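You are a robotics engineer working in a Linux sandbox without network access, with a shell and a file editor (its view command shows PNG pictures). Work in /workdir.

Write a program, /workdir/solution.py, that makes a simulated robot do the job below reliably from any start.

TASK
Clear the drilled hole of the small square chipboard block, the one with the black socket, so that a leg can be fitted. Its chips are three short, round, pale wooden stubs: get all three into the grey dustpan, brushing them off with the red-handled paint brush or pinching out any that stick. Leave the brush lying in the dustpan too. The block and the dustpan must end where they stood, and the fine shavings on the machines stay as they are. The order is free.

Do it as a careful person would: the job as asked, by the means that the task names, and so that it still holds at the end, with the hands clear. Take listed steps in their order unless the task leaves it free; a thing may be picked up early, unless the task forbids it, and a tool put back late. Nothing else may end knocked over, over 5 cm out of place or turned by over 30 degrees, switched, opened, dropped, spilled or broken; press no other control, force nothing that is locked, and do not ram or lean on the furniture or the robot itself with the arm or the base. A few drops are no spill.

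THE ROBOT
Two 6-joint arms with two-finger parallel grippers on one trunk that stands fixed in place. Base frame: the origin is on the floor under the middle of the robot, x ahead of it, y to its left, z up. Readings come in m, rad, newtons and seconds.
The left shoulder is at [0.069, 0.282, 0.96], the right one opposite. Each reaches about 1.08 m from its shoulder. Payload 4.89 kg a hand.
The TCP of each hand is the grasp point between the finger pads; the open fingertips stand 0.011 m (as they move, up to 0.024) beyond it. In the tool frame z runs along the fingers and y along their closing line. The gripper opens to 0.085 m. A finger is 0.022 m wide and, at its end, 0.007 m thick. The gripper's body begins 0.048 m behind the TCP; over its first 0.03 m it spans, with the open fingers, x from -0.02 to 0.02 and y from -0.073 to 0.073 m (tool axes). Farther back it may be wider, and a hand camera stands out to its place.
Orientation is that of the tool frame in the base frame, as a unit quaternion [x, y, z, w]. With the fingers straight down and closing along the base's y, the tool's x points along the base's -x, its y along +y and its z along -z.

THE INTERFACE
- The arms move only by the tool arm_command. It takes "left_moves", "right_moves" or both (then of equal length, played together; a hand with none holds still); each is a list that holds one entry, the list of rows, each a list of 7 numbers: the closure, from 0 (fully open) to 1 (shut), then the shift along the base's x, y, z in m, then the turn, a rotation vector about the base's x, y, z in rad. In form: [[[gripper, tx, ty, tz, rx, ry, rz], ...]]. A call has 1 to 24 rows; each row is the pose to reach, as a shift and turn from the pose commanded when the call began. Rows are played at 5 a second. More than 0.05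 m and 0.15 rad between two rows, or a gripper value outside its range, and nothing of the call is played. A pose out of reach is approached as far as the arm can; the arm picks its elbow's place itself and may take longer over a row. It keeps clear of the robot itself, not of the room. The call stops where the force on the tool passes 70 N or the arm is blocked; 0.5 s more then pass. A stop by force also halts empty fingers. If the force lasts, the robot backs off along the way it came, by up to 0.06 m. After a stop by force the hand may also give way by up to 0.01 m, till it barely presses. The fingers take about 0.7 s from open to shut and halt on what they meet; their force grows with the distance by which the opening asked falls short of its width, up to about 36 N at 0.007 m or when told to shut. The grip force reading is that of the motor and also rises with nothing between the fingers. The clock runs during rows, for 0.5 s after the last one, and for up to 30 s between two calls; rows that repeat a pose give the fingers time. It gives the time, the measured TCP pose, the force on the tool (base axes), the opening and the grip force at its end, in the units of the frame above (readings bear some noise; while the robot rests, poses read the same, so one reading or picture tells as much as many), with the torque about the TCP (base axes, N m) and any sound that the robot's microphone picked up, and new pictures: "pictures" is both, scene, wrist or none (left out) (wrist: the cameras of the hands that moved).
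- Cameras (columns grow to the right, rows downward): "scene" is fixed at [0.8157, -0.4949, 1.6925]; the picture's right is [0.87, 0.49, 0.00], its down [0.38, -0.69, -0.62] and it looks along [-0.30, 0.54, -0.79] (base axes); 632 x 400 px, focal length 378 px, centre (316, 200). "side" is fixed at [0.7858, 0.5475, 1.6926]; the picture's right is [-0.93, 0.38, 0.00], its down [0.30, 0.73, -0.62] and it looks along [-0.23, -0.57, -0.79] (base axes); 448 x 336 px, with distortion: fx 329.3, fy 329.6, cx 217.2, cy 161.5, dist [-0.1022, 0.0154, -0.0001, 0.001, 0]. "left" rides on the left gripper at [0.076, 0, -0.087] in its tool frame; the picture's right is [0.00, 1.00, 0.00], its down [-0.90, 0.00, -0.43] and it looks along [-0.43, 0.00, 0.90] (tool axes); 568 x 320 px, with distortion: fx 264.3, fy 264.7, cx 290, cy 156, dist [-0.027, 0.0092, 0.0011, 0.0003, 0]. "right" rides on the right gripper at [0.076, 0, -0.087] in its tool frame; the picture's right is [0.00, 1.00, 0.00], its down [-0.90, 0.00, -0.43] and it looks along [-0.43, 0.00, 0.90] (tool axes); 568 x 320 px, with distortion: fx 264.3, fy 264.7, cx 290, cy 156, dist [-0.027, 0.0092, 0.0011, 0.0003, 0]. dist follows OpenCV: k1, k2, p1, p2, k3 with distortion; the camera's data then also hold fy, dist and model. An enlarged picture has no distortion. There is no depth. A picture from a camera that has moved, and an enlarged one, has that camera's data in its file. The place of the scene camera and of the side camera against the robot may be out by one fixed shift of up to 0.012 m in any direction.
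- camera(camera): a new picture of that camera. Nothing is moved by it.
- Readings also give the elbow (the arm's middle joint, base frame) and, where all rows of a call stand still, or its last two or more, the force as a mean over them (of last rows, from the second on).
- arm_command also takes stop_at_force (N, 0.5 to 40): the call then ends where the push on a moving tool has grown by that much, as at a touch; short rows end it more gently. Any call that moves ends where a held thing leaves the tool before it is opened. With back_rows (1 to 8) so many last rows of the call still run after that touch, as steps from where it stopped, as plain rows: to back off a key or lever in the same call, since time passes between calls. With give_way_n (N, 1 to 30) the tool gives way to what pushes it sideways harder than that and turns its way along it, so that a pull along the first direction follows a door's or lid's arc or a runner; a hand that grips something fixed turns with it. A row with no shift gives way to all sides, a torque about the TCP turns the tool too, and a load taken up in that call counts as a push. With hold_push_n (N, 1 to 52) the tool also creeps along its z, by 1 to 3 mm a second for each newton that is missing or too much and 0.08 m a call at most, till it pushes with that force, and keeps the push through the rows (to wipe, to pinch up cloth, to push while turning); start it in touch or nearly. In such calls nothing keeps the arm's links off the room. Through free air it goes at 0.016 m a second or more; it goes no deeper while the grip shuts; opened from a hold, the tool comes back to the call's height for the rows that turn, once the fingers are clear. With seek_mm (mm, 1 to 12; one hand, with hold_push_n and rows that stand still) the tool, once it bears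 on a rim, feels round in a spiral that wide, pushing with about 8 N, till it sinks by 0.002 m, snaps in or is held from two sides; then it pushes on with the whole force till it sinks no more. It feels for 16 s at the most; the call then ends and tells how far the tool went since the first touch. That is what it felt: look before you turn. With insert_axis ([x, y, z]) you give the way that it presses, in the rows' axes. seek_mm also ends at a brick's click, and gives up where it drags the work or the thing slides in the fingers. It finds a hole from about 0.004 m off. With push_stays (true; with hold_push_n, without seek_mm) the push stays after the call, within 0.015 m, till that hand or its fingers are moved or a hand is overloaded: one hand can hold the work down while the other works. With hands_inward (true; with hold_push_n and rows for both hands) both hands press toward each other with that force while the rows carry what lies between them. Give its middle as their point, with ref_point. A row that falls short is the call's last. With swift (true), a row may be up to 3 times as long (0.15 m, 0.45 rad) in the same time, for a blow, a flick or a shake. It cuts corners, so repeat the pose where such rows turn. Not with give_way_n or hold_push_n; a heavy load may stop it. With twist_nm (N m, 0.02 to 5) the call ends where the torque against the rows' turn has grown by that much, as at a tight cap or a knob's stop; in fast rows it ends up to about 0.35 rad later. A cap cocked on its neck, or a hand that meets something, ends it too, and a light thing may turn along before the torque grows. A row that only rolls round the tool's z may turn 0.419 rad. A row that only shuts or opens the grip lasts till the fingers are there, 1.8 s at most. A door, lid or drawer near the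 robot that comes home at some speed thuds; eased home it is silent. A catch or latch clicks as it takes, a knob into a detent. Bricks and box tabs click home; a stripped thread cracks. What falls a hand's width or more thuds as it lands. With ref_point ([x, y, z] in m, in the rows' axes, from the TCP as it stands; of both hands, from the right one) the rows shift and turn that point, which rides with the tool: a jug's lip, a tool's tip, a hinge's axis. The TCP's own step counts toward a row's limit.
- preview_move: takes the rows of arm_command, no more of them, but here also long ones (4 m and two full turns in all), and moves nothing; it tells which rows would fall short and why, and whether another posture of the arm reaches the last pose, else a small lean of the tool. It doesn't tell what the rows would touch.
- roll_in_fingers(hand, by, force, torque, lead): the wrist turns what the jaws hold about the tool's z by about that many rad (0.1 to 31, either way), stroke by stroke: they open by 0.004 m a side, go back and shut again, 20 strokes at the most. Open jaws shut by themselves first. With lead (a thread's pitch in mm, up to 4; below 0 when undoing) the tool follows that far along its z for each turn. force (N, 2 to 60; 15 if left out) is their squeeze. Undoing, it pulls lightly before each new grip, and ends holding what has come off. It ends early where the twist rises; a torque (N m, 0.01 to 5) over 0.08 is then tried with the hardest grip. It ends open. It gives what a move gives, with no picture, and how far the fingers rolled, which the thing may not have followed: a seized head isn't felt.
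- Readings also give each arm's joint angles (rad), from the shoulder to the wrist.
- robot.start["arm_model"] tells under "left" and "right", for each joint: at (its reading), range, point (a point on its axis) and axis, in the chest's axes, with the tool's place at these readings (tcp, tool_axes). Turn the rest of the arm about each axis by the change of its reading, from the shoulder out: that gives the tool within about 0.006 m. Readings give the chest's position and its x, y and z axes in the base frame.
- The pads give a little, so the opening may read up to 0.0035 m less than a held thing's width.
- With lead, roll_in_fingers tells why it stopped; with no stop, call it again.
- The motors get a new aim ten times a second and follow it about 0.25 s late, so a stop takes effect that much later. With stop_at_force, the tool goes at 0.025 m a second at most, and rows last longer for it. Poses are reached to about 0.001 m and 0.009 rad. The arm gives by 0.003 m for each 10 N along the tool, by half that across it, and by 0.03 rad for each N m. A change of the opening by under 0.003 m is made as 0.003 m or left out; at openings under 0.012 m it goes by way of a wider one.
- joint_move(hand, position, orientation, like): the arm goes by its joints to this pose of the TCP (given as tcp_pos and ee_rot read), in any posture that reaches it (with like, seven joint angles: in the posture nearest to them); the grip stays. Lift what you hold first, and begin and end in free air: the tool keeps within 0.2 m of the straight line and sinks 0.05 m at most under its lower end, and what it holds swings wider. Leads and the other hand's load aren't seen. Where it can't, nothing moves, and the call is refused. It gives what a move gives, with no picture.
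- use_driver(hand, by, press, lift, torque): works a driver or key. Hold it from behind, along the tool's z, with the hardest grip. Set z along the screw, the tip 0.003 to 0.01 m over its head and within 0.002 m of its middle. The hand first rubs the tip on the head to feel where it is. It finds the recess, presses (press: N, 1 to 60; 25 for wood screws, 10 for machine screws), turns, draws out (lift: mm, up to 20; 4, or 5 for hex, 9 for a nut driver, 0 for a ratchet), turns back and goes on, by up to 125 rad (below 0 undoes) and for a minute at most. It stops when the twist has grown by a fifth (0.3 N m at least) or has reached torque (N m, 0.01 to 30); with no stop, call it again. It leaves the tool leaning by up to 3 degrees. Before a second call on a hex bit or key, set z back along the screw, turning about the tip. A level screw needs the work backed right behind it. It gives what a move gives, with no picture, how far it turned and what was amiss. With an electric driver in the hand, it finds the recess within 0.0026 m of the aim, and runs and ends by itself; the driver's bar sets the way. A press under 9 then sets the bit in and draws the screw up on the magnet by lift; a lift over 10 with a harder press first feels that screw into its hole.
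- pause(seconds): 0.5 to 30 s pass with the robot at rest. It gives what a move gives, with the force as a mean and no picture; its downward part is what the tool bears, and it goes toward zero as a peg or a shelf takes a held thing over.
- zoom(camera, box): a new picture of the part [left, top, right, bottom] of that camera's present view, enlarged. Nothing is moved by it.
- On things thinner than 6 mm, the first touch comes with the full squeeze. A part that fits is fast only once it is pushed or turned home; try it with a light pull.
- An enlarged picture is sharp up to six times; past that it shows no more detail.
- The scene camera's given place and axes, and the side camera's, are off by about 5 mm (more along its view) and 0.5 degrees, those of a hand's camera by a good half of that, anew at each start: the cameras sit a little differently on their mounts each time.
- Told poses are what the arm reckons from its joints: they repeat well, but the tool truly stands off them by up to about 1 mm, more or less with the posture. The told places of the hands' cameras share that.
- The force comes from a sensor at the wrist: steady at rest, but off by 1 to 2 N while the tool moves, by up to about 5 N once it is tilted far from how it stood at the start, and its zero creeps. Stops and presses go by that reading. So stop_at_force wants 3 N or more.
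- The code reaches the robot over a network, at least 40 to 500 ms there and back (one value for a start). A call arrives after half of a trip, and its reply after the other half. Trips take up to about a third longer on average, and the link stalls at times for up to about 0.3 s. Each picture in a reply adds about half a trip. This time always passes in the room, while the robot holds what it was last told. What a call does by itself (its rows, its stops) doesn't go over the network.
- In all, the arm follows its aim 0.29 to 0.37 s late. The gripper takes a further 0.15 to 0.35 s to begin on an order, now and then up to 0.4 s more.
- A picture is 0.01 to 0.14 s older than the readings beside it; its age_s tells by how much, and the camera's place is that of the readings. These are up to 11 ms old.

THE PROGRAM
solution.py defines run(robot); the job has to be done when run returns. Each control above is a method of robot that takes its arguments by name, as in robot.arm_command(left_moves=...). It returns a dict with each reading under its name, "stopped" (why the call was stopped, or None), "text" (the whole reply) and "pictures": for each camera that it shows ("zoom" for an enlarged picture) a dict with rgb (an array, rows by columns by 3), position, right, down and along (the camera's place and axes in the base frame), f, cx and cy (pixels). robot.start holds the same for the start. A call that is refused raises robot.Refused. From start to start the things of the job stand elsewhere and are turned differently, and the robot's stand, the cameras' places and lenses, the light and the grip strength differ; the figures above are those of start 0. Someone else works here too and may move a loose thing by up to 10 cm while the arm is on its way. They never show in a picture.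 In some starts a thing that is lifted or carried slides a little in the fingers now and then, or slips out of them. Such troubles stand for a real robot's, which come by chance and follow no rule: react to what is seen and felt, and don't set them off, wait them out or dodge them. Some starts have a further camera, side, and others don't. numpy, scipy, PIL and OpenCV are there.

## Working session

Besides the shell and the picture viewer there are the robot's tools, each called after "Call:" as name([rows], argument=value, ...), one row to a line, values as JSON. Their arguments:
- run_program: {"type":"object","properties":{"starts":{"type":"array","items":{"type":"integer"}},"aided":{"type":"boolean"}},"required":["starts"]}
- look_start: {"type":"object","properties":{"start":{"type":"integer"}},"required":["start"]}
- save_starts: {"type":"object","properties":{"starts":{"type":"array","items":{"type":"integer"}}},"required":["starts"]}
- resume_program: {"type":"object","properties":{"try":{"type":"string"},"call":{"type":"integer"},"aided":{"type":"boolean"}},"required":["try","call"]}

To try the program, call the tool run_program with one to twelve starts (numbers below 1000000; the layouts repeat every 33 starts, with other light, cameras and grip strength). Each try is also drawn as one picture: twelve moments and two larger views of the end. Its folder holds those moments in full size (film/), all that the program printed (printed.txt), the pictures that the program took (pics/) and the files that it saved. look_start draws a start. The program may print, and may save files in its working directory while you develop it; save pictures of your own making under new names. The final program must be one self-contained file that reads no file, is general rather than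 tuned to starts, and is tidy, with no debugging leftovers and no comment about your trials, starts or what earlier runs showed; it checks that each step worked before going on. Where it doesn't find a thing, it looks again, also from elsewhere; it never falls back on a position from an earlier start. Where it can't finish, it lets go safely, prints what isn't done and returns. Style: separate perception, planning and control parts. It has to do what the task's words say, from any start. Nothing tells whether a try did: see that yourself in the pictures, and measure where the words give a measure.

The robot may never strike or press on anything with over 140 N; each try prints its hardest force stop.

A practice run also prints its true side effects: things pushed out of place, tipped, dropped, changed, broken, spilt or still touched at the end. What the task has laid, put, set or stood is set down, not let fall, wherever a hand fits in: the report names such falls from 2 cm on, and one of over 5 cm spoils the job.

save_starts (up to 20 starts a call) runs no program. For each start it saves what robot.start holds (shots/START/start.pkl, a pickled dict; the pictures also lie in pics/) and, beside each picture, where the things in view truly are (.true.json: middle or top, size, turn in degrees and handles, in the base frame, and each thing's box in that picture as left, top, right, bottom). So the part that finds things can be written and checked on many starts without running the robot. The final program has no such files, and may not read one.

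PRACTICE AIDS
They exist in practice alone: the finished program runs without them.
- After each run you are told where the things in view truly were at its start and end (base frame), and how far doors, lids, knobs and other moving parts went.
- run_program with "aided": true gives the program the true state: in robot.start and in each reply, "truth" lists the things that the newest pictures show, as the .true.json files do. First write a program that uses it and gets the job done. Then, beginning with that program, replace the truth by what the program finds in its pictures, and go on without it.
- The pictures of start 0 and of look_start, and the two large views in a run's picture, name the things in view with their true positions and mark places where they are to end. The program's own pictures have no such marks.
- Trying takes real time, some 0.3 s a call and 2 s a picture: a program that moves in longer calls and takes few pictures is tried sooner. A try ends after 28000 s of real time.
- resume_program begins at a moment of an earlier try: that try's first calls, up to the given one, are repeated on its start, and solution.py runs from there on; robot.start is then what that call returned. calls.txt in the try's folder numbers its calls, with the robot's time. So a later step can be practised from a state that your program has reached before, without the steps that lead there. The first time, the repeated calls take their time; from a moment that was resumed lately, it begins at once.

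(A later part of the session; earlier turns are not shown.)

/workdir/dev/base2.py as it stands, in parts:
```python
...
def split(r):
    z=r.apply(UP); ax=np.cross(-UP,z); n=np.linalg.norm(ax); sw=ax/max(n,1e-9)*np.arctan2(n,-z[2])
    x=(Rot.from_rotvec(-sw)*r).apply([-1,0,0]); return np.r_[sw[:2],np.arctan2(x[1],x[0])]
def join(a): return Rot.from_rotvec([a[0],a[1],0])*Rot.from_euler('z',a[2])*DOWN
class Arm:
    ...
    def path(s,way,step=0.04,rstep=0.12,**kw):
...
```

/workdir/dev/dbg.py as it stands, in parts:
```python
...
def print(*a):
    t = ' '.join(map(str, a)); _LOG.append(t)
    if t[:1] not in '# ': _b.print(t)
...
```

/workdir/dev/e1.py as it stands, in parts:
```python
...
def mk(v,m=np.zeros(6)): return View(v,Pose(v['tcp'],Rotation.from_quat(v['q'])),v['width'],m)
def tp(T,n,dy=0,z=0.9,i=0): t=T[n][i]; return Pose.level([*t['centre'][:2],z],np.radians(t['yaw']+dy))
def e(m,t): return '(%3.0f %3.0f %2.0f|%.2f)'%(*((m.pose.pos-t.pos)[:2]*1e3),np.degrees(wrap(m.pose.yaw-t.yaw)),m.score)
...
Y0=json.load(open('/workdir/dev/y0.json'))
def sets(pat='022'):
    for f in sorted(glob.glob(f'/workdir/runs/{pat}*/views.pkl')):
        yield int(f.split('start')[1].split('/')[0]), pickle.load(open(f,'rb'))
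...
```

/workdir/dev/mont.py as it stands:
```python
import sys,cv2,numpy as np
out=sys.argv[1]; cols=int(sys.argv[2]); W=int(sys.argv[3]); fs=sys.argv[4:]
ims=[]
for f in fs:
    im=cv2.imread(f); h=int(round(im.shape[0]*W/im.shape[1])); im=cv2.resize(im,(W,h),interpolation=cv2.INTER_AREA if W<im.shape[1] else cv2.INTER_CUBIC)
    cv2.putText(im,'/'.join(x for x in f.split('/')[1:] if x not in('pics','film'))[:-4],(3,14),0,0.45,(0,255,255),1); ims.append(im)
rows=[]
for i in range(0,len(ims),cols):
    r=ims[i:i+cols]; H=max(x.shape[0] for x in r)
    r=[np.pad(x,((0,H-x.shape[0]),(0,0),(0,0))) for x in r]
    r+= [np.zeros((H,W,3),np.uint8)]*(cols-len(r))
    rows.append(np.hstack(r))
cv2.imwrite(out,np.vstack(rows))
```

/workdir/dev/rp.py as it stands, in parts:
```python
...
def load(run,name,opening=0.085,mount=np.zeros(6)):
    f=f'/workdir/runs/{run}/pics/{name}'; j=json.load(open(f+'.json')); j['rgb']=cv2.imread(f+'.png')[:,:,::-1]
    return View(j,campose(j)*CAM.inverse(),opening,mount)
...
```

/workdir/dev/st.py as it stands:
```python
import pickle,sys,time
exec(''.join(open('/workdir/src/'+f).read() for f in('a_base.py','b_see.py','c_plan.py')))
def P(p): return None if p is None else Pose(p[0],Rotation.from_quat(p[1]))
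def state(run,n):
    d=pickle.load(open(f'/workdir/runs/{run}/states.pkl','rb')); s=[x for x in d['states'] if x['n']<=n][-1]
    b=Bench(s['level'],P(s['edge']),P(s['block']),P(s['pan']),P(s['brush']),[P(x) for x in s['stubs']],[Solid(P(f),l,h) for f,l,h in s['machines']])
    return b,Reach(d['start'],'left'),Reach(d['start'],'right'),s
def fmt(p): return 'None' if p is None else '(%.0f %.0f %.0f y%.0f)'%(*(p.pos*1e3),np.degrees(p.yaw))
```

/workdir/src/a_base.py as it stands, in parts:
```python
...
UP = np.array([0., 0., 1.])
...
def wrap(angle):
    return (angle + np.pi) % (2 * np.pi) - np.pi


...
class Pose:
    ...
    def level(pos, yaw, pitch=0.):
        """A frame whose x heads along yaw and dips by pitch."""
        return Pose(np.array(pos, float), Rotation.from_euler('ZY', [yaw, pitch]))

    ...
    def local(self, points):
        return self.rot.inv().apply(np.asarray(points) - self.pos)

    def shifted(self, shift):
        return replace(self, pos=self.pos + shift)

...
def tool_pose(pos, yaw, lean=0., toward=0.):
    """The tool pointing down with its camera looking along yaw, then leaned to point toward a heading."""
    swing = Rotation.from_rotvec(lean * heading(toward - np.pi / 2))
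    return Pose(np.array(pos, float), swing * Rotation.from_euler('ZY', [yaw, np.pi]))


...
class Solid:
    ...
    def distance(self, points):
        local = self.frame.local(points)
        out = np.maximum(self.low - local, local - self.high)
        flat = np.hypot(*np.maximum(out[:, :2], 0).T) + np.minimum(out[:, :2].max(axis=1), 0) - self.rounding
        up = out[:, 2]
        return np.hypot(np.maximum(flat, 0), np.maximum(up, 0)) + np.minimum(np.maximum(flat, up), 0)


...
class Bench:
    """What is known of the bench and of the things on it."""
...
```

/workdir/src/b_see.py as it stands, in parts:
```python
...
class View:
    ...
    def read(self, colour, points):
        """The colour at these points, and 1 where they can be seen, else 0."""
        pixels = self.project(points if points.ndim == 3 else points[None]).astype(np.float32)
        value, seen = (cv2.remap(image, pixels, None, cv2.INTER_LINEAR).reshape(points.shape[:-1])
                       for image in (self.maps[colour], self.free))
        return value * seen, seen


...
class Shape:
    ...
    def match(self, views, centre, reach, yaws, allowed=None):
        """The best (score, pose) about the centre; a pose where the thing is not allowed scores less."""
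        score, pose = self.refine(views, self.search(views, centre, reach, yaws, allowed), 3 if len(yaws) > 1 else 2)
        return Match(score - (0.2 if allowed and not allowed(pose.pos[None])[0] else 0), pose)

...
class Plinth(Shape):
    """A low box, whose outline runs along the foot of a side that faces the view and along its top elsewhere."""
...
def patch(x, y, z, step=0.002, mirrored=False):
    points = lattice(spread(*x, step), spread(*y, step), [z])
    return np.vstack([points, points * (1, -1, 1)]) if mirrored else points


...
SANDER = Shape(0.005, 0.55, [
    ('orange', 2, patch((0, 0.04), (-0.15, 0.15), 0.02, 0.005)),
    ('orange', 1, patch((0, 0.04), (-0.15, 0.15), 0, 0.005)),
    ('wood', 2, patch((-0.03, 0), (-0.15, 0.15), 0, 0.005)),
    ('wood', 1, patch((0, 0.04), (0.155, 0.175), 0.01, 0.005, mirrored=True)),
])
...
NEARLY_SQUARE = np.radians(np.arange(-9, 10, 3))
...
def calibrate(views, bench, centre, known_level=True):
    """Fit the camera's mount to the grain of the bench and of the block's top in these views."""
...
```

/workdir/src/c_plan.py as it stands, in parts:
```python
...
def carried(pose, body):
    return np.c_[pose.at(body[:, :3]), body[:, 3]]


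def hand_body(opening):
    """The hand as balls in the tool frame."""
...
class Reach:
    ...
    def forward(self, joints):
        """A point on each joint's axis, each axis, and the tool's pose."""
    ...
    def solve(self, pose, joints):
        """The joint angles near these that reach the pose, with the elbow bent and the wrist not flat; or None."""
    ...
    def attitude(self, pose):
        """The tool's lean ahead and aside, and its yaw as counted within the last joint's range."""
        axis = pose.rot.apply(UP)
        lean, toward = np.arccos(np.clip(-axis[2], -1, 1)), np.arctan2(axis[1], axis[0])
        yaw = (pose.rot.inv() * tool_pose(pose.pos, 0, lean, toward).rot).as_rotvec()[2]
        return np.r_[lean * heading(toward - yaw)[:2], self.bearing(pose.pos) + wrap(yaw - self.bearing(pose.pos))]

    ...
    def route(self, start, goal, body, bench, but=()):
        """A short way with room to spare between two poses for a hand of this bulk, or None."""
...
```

View /tmp/m.png

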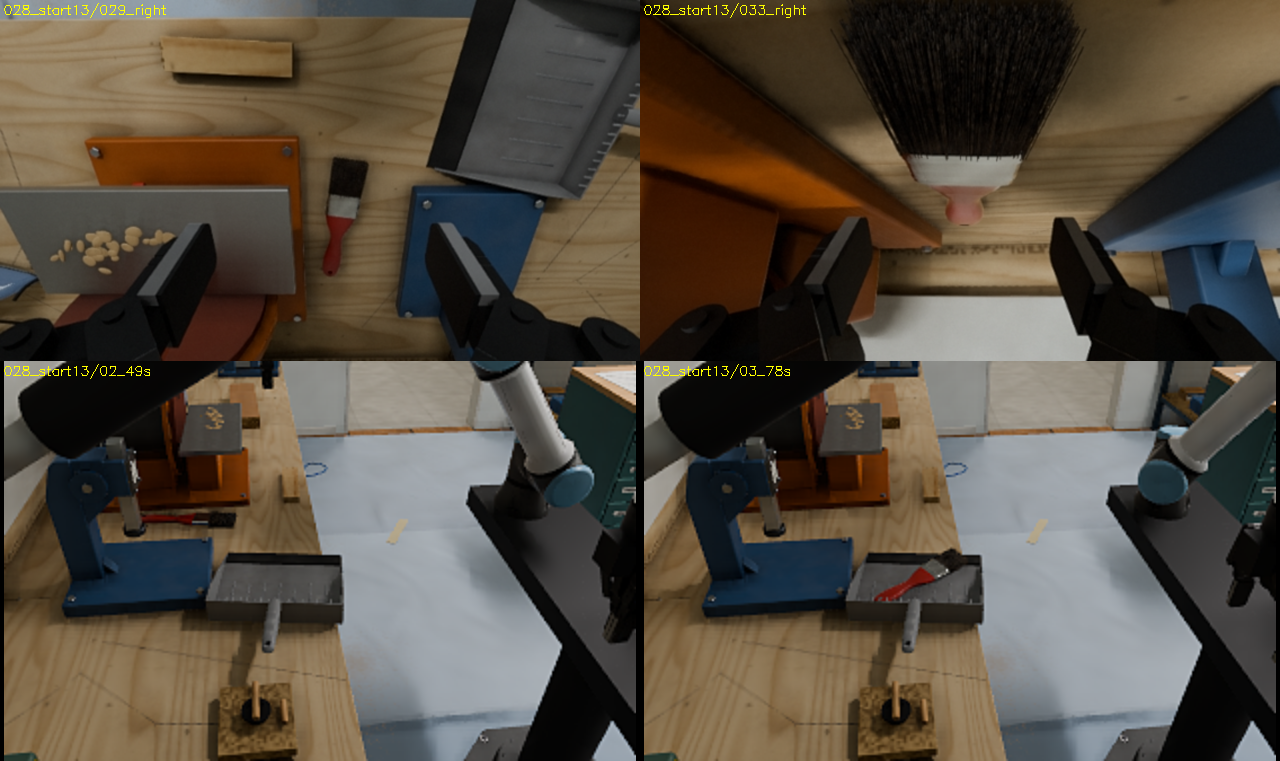

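```bash
cd /workdir; python3 - <<'E'
exec(open('dev/st.py').read())
b,L,R,s=state('028_start13',26)
p=P(s['right']).shifted(0.03*UP)
park=tool_pose((R.shoulder[0]+0.35,1.5*R.shoulder[1],1.2),0)
body=hand_body(0.075)
way=R.route(p,park,body,b)
for m in b.machines: print(fmt(m.frame),m.low,m.high)
for w in [p]+way[:8]:
    c=carried(w,body); d=[(m.distance(c[:,:3])-c[:,3]) for m in b.machines]
    i=int(np.argmin([x.min() for x in d])); k=d[i].argmin()
    j=R.solve(w,R.rest); pts=R.forward(j)[0]
    print(fmt(w),np.round(R.attitude(w),2),'gap %.0f'%(d[i].min()*1e3),'solid',i,np.round(body[k]*1e3),'j',np.round(j,2),'wrist',np.round(pts[3]*1e3),np.round(pts[4]*1e3))
E
```

```text
(719 444 901 y1) (0, 0, 0) (0.45, 0.5, 0.028)
(719 444 901 y1) (0.02, 0.02, 0) (0.45, 0.48, 0.07)
(719 444 901 y1) (0.29, 0, 0) (0.45, 0.5, 0.16)
(719 444 901 y1) (0.22, 0.16, 0) (0.45, 0.34, 0.6)
(719 444 901 y1) (0.09, 0.15, 0.5) (0.45, 0.2, 0.66)
(898 -50 901 y1) (0, -0.1, 0) (0.25, 0.1, 0.032)
(898 -50 901 y1) (0.1, -0.03, 0) (0.25, 0.03, 0.3)
(898 -50 901 y1) (0.095, -0.07, 0.13) (0.25, 0.045, 0.31)
(898 -50 901 y1) (0.11, -0.07, 0.3) (0.19, -0.04, 0.44)
(898 -50 901 y1) (0.055, -0.078, 0.42) (0.135, -0.032, 0.57)
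(824 -477 901 y1) (0, -0.15, 0) (0.35, 0.15, 0.022)
(824 -477 901 y1) (0.04, -0.115, 0) (0.35, 0.115, 0.15)
(824 -477 901 y1) (0.003, -0.15, 0.135) (0.145, 0.15, 0.157)
(824 -477 901 y1) (0.145, -0.135, 0.1) (0.35, 0.135, 0.29)
(919 -255 986 y-8) [ 0.78 -0.   -0.14] gap 6 solid 12 [  0. -48. -68.  24.] j [0.08 0.74 1.33 2.84 1.73 0.16] wrist [ 688. -363. 1087.] [ 678. -236. 1087.]
(919 -255 1029 y-8) [ 0.78 -0.   -0.14] gap 6 solid 12 [  0. -50. -37.  19.] j [0.08 0.69 1.29 2.75 1.73 0.16] wrist [ 687. -363. 1131.] [ 677. -236. 1130.]
(919 -255 1071 y-8) [ 0.78 -0.   -0.14] gap 20 solid 12 [ 11. -50.   8.   0.] j [0.08 0.65 1.24 2.66 1.73 0.16] wrist [ 688. -363. 1173.] [ 678. -236. 1173.]
(919 -255 1114 y-8) [ 0.78 -0.   -0.14] gap 46 solid 12 [ 11. -44.  15.   0.] j [0.08 0.63 1.17 2.57 1.73 0.16] wrist [ 688. -363. 1216.] [ 678. -236. 1216.]
(919 -255 1157 y-8) [ 0.78 -0.   -0.14] gap 52 solid 13 [-11. -44.  15.   0.] j [0.08 0.61 1.09 2.47 1.73 0.16] wrist [ 688. -363. 1259.] [ 678. -236. 1259.]
(919 -255 1200 y-8) [ 0.78 -0.   -0.14] gap 52 solid 13 [-11. -44.  15.   0.] j [0.08 0.6  1.   2.37 1.73 0.16] wrist [ 688. -363. 1302.] [ 678. -236. 1302.]
(878 -269 1200 y-8) [ 0.73 -0.   -0.13] gap 81 solid 13 [-11. -44.  15.   0.] j [0.06 0.49 1.13 2.34 1.7  0.14] wrist [ 650. -379. 1315.] [ 642. -252. 1315.]
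(836 -283 1200 y-7) [ 0.67 -0.   -0.12] gap 118 solid 13 [-11. -38.  15.   0.] j [0.03 0.39 1.24 2.3  1.67 0.12] wrist [ 612. -394. 1328.] [ 608. -267. 1328.]
(795 -297 1200 y-6) [ 0.62 -0.   -0.11] gap 129 solid 12 [ 11. -38.  15.   0.] j [0.01 0.3  1.34 2.25 1.64 0.1 ] wrist [ 575. -409. 1340.] [ 574. -282. 1340.]
```

```bash
cd /workdir; cat dev/e3.py; python3 - <<'E'
exec(open('dev/st.py').read())
import glob,re
for d in sorted(glob.glob('runs/02[78]_*')):
    run=d.split('/')[1]
    b,L,R,s=state(run,25)
    fr={}
    for m in b.machines: fr[id(m.frame)]=m.frame
    fs={fmt(f):f for f in fr.values()}
    blk=s['truth']['block'][0]['centre']
    out=[]
    for f in fs.values(): out.append('(%4.0f %4.0f)'%((f.pos[0]-blk[0])*1e3,f.pos[1]*1e3))
    print(run,' '.join(out),'edge yaw %.1f'%np.degrees(b.edge.yaw))
E
```

```text
import sys; sys.path.insert(0,'dev')
from e1 import *
for s,d in sets():
    T=d['truth']; ml=[v for v in d['views'] if v['tag']=='stub'][0]['mount']
    R=[mk(v) for v in d['views'] if v['tag']=='SR']; b=tp(T,'block',90,d['level']); y0=Y0[str(s%33)] if isinstance(Y0,dict) else Y0[s%33]
    bench=Bench(d['level'],block=b); c=np.array([b.pos[0]+0.01,-0.282,d['level']])
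    m,_=calibrate(R,bench,c)
    out=[]
    for sh,t in((PRESS,(b.pos[0]+0.08,y0)),(SANDER,(b.pos[0]+0.005,y0-0.42))):
        t=Pose.level((*t,d['level']),0)
        out+=[e(sh.refine([v],sh.search([v],c,0.4,[0]),2),t) for v in R]+['all',e(sh.refine(R,sh.search(R,c,0.4,[0]),2),t),'|']
    print(s,*out)
    br,pn=tp(T,'brush',0,d['level']),tp(T,'dustpan',180,d['level'])
    print('     pan',e(PAN.match(R[-1:],c,0.5,ANY_YAW),pn),e(PAN.match(R,c,0.5,ANY_YAW),pn),'brush',e(BRUSH.match(R[-1:],c,0.35,ANY_YAW),br),e(BRUSH.match(R,c,0.35,ANY_YAW),br), round(np.degrees(br.yaw)))
027_start0 (-104  393) (  75  -99) (   2 -524) edge yaw 0.9
027_start24 (-108  394) (  74  -97) (   2 -525) edge yaw -0.1
027_start4 ( -74  401) (  77 -101) (   2 -520) edge yaw 0.3
027_start6 (-103  492) (  74    5) (   1 -421) edge yaw -0.6
028_start10 (-107  392) (  75 -102) (   2 -520) edge yaw 1.1
028_start13 (-101  444) (  78  -50) (   4 -477) edge yaw 0.9
028_start14 (-100  446) (  75  -52) (   4 -474) edge yaw 1.6
028_start17 (-105  445) (  75  -52) (   2 -471) edge yaw -1.1
028_start2 (-100  393) (  76 -103) (   3 -519) edge yaw 1.3
028_start23 (-100  444) (  77  -46) (   1 -472) edge yaw -0.9
028_start27 (-105  395) (  78 -103) (  -0 -525) edge yaw 1.0
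028_start3 (-106  496) (  75    2) (  -0 -418) edge yaw -0.4
028_start31 (-101  497) (  71   -3) (  -0 -421) edge yaw 0.3
028_start5 (-101  448) (  75  -51) (   2 -475) edge yaw 0.7
028_start7 (-101  444) (  77  -50) (   0 -473) edge yaw 0.4
028_start8 ( -67  446) (  78  -47) (  -1 -475) edge yaw 1.0
```

```bash
cd /workdir; sed -n 1,30p dev/e1.py; cat > dev/e4.py <<'E'
import sys; sys.path.insert(0,'dev')
from e1 import *
S2=Plinth(0.005, 0.55, [
    ('orange', 2, patch((0, 0.03), (-0.15, 0.15), 0.005, 0.005)),
    ('wood', 2, patch((-0.03, 0), (-0.15, 0.15), 0, 0.005)),
    ('orange', 1.5, patch((0.005, 0.05), (0.13, 0.15), 0.022, 0.004, mirrored=True)),
    ('orange', -1.5, patch((0.005, 0.05), (0.15, 0.17), 0.022, 0.004, mirrored=True)),
])
for s,d in sets():
    T=d['truth']
    R=[mk(v) for v in d['views'] if v['tag']=='SR']; b=tp(T,'block',90,d['level']); y0=Y0[str(s%33)] if isinstance(Y0,dict) else Y0[s%33]
    bench=Bench(d['level'],block=b); c=np.array([b.pos[0]+0.01,-0.282,d['level']])
    m,_=calibrate(R,bench,c)
    t=Pose.level((b.pos[0]+0.005,y0-0.42,d['level']),0)
    print(s,y0,*[e(sh.match(R,c,0.4,[0]),t) for sh in (SANDER,S2)],e(S2.match(R,c,0.4,NEARLY_SQUARE),t))
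E
python3 dev/e4.py
```

```text
import pickle,glob,time,sys,json
exec(''.join(open('/workdir/src/'+f).read() for f in('a_base.py','b_see.py','c_plan.py')))
def mk(v,m=np.zeros(6)): return View(v,Pose(v['tcp'],Rotation.from_quat(v['q'])),v['width'],m)
def tp(T,n,dy=0,z=0.9,i=0): t=T[n][i]; return Pose.level([*t['centre'][:2],z],np.radians(t['yaw']+dy))
def e(m,t): return '(%3.0f %3.0f %2.0f|%.2f)'%(*((m.pose.pos-t.pos)[:2]*1e3),np.degrees(wrap(m.pose.yaw-t.yaw)),m.score)
def fmt(p): return 'None' if p is None else '(%.0f %.0f %.0f y%.1f p%.0f)'%(*(p.pos*1e3),np.degrees(p.yaw),np.degrees(p.pitch))
Y0=json.load(open('/workdir/dev/y0.json'))
def sets(pat='022'):
    for f in sorted(glob.glob(f'/workdir/runs/{pat}*/views.pkl')):
        yield int(f.split('start')[1].split('/')[0]), pickle.load(open(f,'rb'))
if __name__=='__main__':
  for s,d in sets():
    T=d['truth']; m=d['views'][-3]['mount']
    R=[v for v in d['views'] if v['tag'] in('SR','brush')]
    br,pn=tp(T,'brush'),tp(T,'dustpan',180)
    print(s,'lvl',round(d['level'],4),np.round(m*1e3,1),len(R))
    for name,mm in(('zero',np.zeros(6)),('fit ',m)):
        V=[mk(v,mm) for v in R]
        print('  ',name,'brush',*[e(BRUSH.refine([v],br),br) for v in V],'all',e(BRUSH.refine(V[:3],br),br),'pan',e(PAN.refine(V[2:3],pn),pn),e(PAN.refine(V[:3],pn),pn))
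0 -0.1 ( -3  -4  0|0.88) ( -3   2  0|0.79) ( -4   2 -0|0.80)
13 -0.05 ( -1  -6  0|0.91) ( -2   1  0|0.78) ( -2   1 -0|0.78)
17 -0.05 ( -2  -1  0|0.85) ( -3   6  0|0.75) ( -3   7 -0|0.76)
2 -0.1 ( -3   1  0|0.89) ( -3   9  0|0.69) ( -3   9  0|0.69)
24 -0.1 ( -3  -5  0|0.91) ( -3   1  0|0.79) ( -3   1  0|0.79)
27 -0.1 ( -4  -3  0|0.83) ( -5   4  0|0.73) ( -5   4 -0|0.73)
4 -0.1 ( -3   0  0|0.88) ( -3   6  0|0.74) ( -3   7 -0|0.75)
5 -0.05 ( -3  -3  0|0.89) ( -3   6  0|0.75) ( -4   6  0|0.75)
```

```bash
cd /workdir; ls runs/028_start10/pics | grep png | tr '\n' ' ' | cut -c1-1500; grep camera runs/028_start10/calls.txt | awk '{printf $1" "}' | cut -c1-400
```

```text
000_left.png 000_right.png 000_scene.png 000_side.png 002_left.png 005_left.png 007_left.png 010_left.png 012_left.png 024_right.png 027_right.png 029_right.png 033_right.png 047_left.png 049_left.png 052_left.png 054_left.png 058_left.png 072_left.png 074_left.png 076_left.png 079_left.png 083_left.png 101_left.png 104_left.png 106_left.png 108_left.png 111_left.png 113_left.png 116_left.png 127_left.png 129_left.png 132_left.png 134_left.png 136_left.png 139_left.png 143_right.png 146_right.png 150_left.png 153_left.png 155_left.png 157_left.png 159_left.png 162_left.png 165_right.png 167_right.png 172_left.png 174_left.png 176_left.png 179_left.png 182_left.png 194_left.png 196_left.png 198_left.png 200_left.png 202_left.png 205_left.png 207_left.png 209_left.png 211_left.png 214_left.png 216_left.png 219_left.png 223_left.png 225_left.png 230_left.png 240_left.png 243_left.png 245_left.png 247_left.png 249_left.png 251_left.png 254_left.png 256_left.png 258_left.png 260_left.png 262_left.png 266_left.png 269_left.png 271_left.png 275_left.png 286_left.png 288_left.png 290_left.png 293_left.png 295_left.png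 297_left.png 300_left.png 304_left.png 306_left.png 309_left.png 311_left.png 313_left.png 315_left.png 318_left.png 322_left.png 324_left.png 327_left.png 329_left.png 331_left.png 333_left.png 342_left.png 345_left.png 347_left.png 349_left.png 351_left.png 353_left.png 362_left.png 365_left.png 367_left.png 369_left.png 371_left.png 373_left.png 376_left.png 380_left
2 4 6 8 10 19 21 23 26 36 38 40 42 45 55 57 59 61 64 79 81 83 85 87 89 92 101 103 105 107 109 111 115 117 121 123 125 127 129 131 134 136 140 142 144 146 149 159 161 163 165 167 169 171 173 175 177 179 182 185 187 191 201 203 205 207 209 211 213 215 217 219 221 224 227 229 232 243 245 247 249 251 253 256 260 262 264 266 268 270 273 277 279 281 283 285 287 296 298 300 302 304 306 315 317 319 321 32
```

```bash
cd /workdir; python3 dev/mont.py /tmp/m.png 2 568 runs/028_start10/pics/{127,129,194,196,198,209}_left.png
```

```text
(no output)
```

View /tmp/m.png

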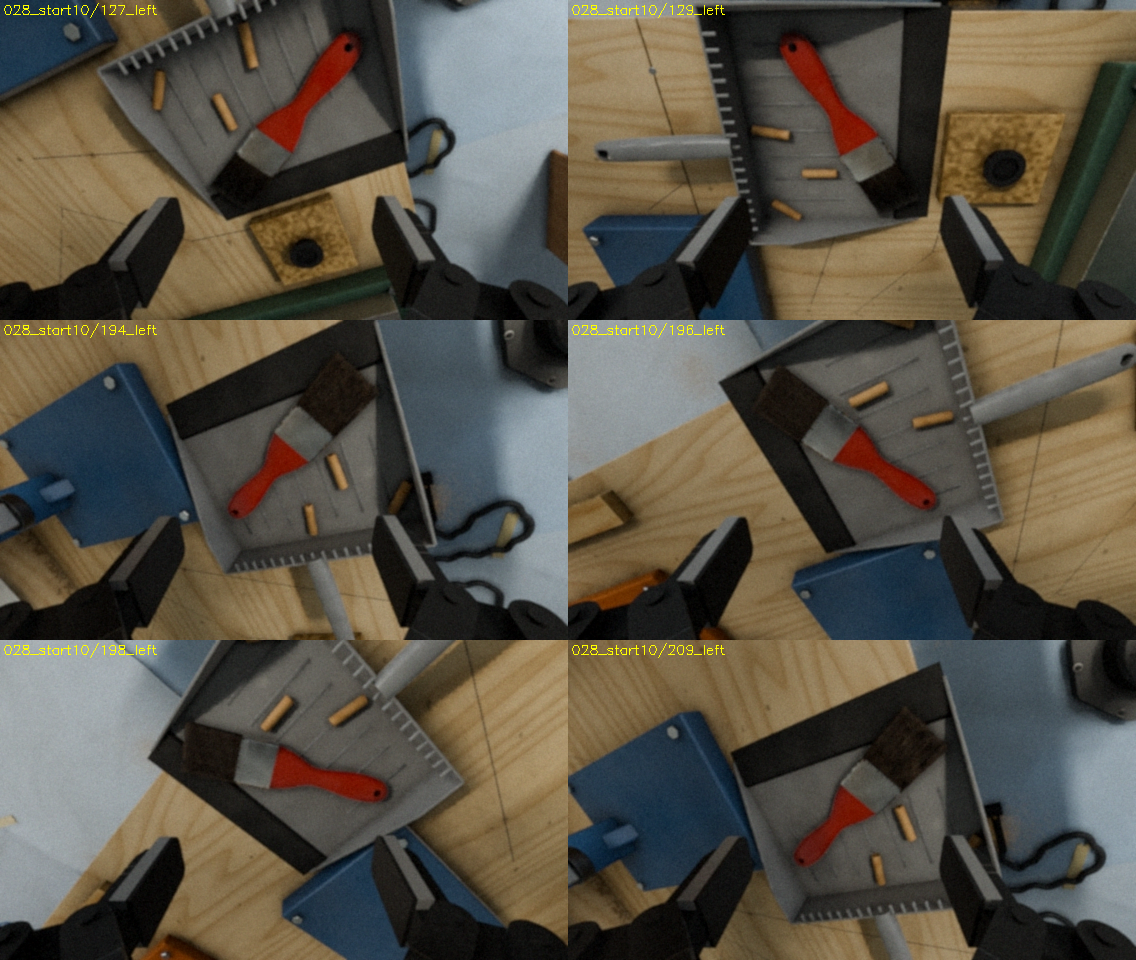

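```bash
cd /workdir; python3 - <<'E'
import json,glob
f=sorted(glob.glob('shots/0/pics/*scene*.true.json')+glob.glob('start0/pics/*scene*.true.json'))[0]
for t in json.load(open(f)) if isinstance(json.load(open(f)),list) else json.load(open(f)).get('things',[]):
    if 'dust' in t['name'] or 'dowel' in t['name']: print(t)
E
cat dev/p1.py | head -60
```

```text
{'name': 'wooden dowel', 'centre': [0.72, 0.314, 0.939], 'size': [0.04, 0.01, 0.01], 'yaw': -90.0, 'tilt': 0, 'foot_top_z': [0.934, 0.944], 'box': [422, 150, 430, 161]}
{'name': 'dustpan', 'top': [0.67, 0.004, 0.905], 'size': [0.143, 0.202], 'yaw': -90.0}
{'name': 'wooden dowel', 'centre': [0.72, 0.274, 0.923], 'size': [0.04, 0.01, 0.01], 'yaw': -90.0, 'tilt': 0, 'foot_top_z': [0.918, 0.928], 'box': [416, 162, 424, 174]}
{'name': 'wooden dowel', 'centre': [0.68, 0.314, 0.923], 'size': [0.04, 0.01, 0.01], 'yaw': -90.0, 'tilt': 0, 'foot_top_z': [0.918, 0.928], 'box': [408, 149, 415, 160]}
{'name': 'dustpan', 'centre': [0.67, 0.042, 0.932], 'size': [0.343, 0.245, 0.064], 'yaw': -90.0, 'tilt': 0, 'foot_top_z': [0.9, 0.964], 'handles': [[0.67, 0.16, 0.949]], 'box': [294, 167, 424, 302]}
import pickle,json,glob,sys,time
exec(''.join(open('src/'+f).read() for f in('a_base.py','b_see.py','c_plan.py')))
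def layout(s):
    th={}
    for k in (s,s+33):
      for f in glob.glob(f'shots/{k}/pics/*.true.json'):
        for t in json.load(open(f))['things']:
            if 'centre' in t: th[t['name'].split()[-1]]=t
    if 'block' in th: B=np.array(th['block']['centre'])
    else: B=np.array(th['dustpan']['centre'])+[0.05,0.272,0]
    B[2]=0.9; y0=min([0,-0.05,-0.1,-0.15,0.05],key=lambda y:abs(y-(B[1]-0.375)))
    if 'ram' in th: y0=th['ram']['centre'][1]
    y0=json.load(open('dev/y0.json'))[str(s)]
    b=Bench(0.9,Pose.level(B+[-0.15,0,0],0),Pose.level(B,0),Pose.level(B+[-0.05,-0.272,0],np.pi/2),Pose.level([*th['brush']['centre'][:2],0.9],np.radians(th['brush']['yaw'])))
    b.stubs=[Pose.level(B+d,np.pi/2) for d in([0,0,0.039],[0,-0.04,0.023],[-0.04,0,0.023])]
    for c,boxes in(((B[0]+0.08,y0),PRESS_BOXES),((B[0]+0.005,y0-0.42),SANDER_BOXES),((B[0]-0.105,y0+0.492),BORER_BOXES)):
        b.machines+=[Solid(Pose.level([*c,0.9],0),*x) for x in boxes]
    st=pickle.load(open(f'shots/{s}/start.pkl','rb'))
    return b,Reach(st,'left'),Reach(st,'right'),y0
if __name__=='__main__':
  for s in (map(int,sys.argv[1:]) if len(sys.argv)>1 else range(33)):
    b,L,R,y0=layout(s); t0=time.time(); txt=''
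    for places in (handover_places(b),brush_places(b)):
        t=plan_transfer(R,tool_pose([b.block.pos[0]-0.06,-0.27,1.22],0),b,b.brush,BRUSH_BODY,carrying_grasps(b),places)
        if t: break
    g=t.grasp; txt='room %.0f x%.0f yaw %.0f n%d way %d top %.0f;'%(1e3*finger_room(b,b.brush,g.on(b.brush),g.opening),g.tool.pos[0]*1e3,np.degrees(t.place.yaw),len(places),len(t.way),max(p.pos[2] for p in t.way)*1e3-900); b.brush=t.place
    t1=time.time()
    d=docked_pan(b); sl=d and pan_slide(L,b,d); t2=time.time()
    home=b.pan; b.move_pan(d); rd=ready_to_sweep(L,b); p=plan_sweep(L,b); back=pan_slide(L,b,home)
    if p:
        txt+=' probe %s'%np.round((p.probe-b.block.pos)*1e3)+' flicks '+' '.join(str(np.round((f[0]-b.block.pos)[:2]*1e3)) for f in p.flicks)
        pl=p.lay_down.place; txt+=' lay %s %.0f way %d'%(np.round(b.pan.local(pl.pos)[:2]*1e3),np.degrees(wrap(pl.yaw-b.pan.yaw)),len(p.lay_down.way))
        a=SWEEPING_GRASP.on(b.brush); ps=L.line([a.shifted(2*HOVER*UP),sweeping_pose(raised(p.probe,b),b.pan)],0.01)
        txt+=' in %.0f'%(1e3*clearance(np.vstack([carried(q,laden_hand(SWEEPING_GRASP,BRUSH_BODY)) for q in ps]),b.solids([b.brush])))
        txt+=' push %s'%[round(1e3*sweeping_room(q[1],q[-1],b.pan,b.solids([b.brush]))) for q in p.pushes]
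    print(s,bool(sl),bool(back),rd,txt,'%.1f %.1f'%(t1-t0,time.time()-t2),flush=True)
```

```bash
cd /workdir; cat > dev/sw.py <<'E'
exec(open('dev/st.py').read())
import glob
for d in sorted(glob.glob('runs/'+sys.argv[1])):
    D=pickle.load(open(d+'/states.pkl','rb'))['states']
    for i,s in enumerate(D):
        if s['name']=='sweep':
            n=[x for x in D[i:] if x['name']=='inspect']
            if not n: continue
            n=n[0]; pan=P(n['pan']); T=n['truth']
            f=lambda t:'(%4.0f %4.0f %2.0f y%4.0f)'%(*(pan.local(t['centre'])*1e3),np.degrees(wrap(np.radians(t['yaw'])-pan.yaw)))
            print(d[5:].ljust(14),'blk v%4.0f'%(pan.local(P(n['block']).pos)[1]*1e3),'brush',f(T['brush'][0]),'t',T['brush'][0]['tilt'],'seen',len(n['stubs']),*[f(t) for t in T['dowel'] if pan.local(t['centre'])[0]>-0.17])
E
python3 dev/sw.py '02[78]_*'
```

```text
027_start0     blk v  32 brush ( -89   13 13 y-131) t 4 seen 3 ( -21   42  7 y  -3) ( -41  -19  8 y -91)
027_start24    blk v  29 brush ( -88   14 13 y-131) t 4 seen 3 ( -34   30  9 y  92) ( -35  -37  9 y -86)
027_start4     blk v  66 brush ( -66    0 12 y 131) t 3 seen 3 (  24   59  8 y -51) (  13   13  8 y  -8)
027_start6     blk v  68 brush ( -66    0 12 y 130) t 3 seen 3 ( -21   72  8 y  -2) ( -38   23  9 y  91)
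028_start10    blk v  36 brush ( -77   -1 13 y 120) t 4 seen 3 (   8  102  8 y -40) (  10   -1  8 y -12)
028_start13    blk v  67 brush ( -70    0 19 y 131) t 7 seen 2 ( -40   38  8 y-168) ( -79   20  8 y  -1)
028_start14    blk v  70 brush ( -67    1 12 y 130) t 3 seen 3 (  -4   63  8 y  -9) ( -52   44  9 y -31)
028_start17    blk v  41 brush ( -89   13 12 y-130) t 4 seen 3 (  -5   76  7 y -73) ( -32    9  8 y  50)
028_start2     blk v  64 brush ( -70    2 13 y 130) t 4 seen 3 (  -8   32  8 y 126) ( -28   21  9 y   1)
028_start23    blk v  69 brush ( -69   -1 16 y 129) t 12 seen 2 ( -37   94  9 y -49) ( -75   49  9 y -13)
028_start27    blk v  67 brush ( -67    2 12 y 130) t 3 seen 3 ( -23   55  9 y 179) (  17   18  8 y  14)
028_start3     blk v  60 brush ( -66   -1 11 y 131) t 3 seen 3 ( -20   58  8 y  22) ( -18   34  7 y  -4)
028_start31    blk v  35 brush ( -88   15 19 y-130) t 3 seen 2 ( -37   65 10 y -71) ( -19  -24  9 y  -1)
028_start5     blk v  71 brush ( -67    1 12 y 129) t 3 seen 3 ( -26   47  9 y  33) (  19   20  8 y  -6)
028_start7     blk v  60 brush ( -66   -0 11 y 130) t 3 seen 3 (  -3   11  7 y  63) ( -26   20  8 y -27)
028_start8     blk v  63 brush ( -66    0 12 y 130) t 3 seen 3 ( -25   43  8 y 154) ( -26   32  9 y -27)
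```

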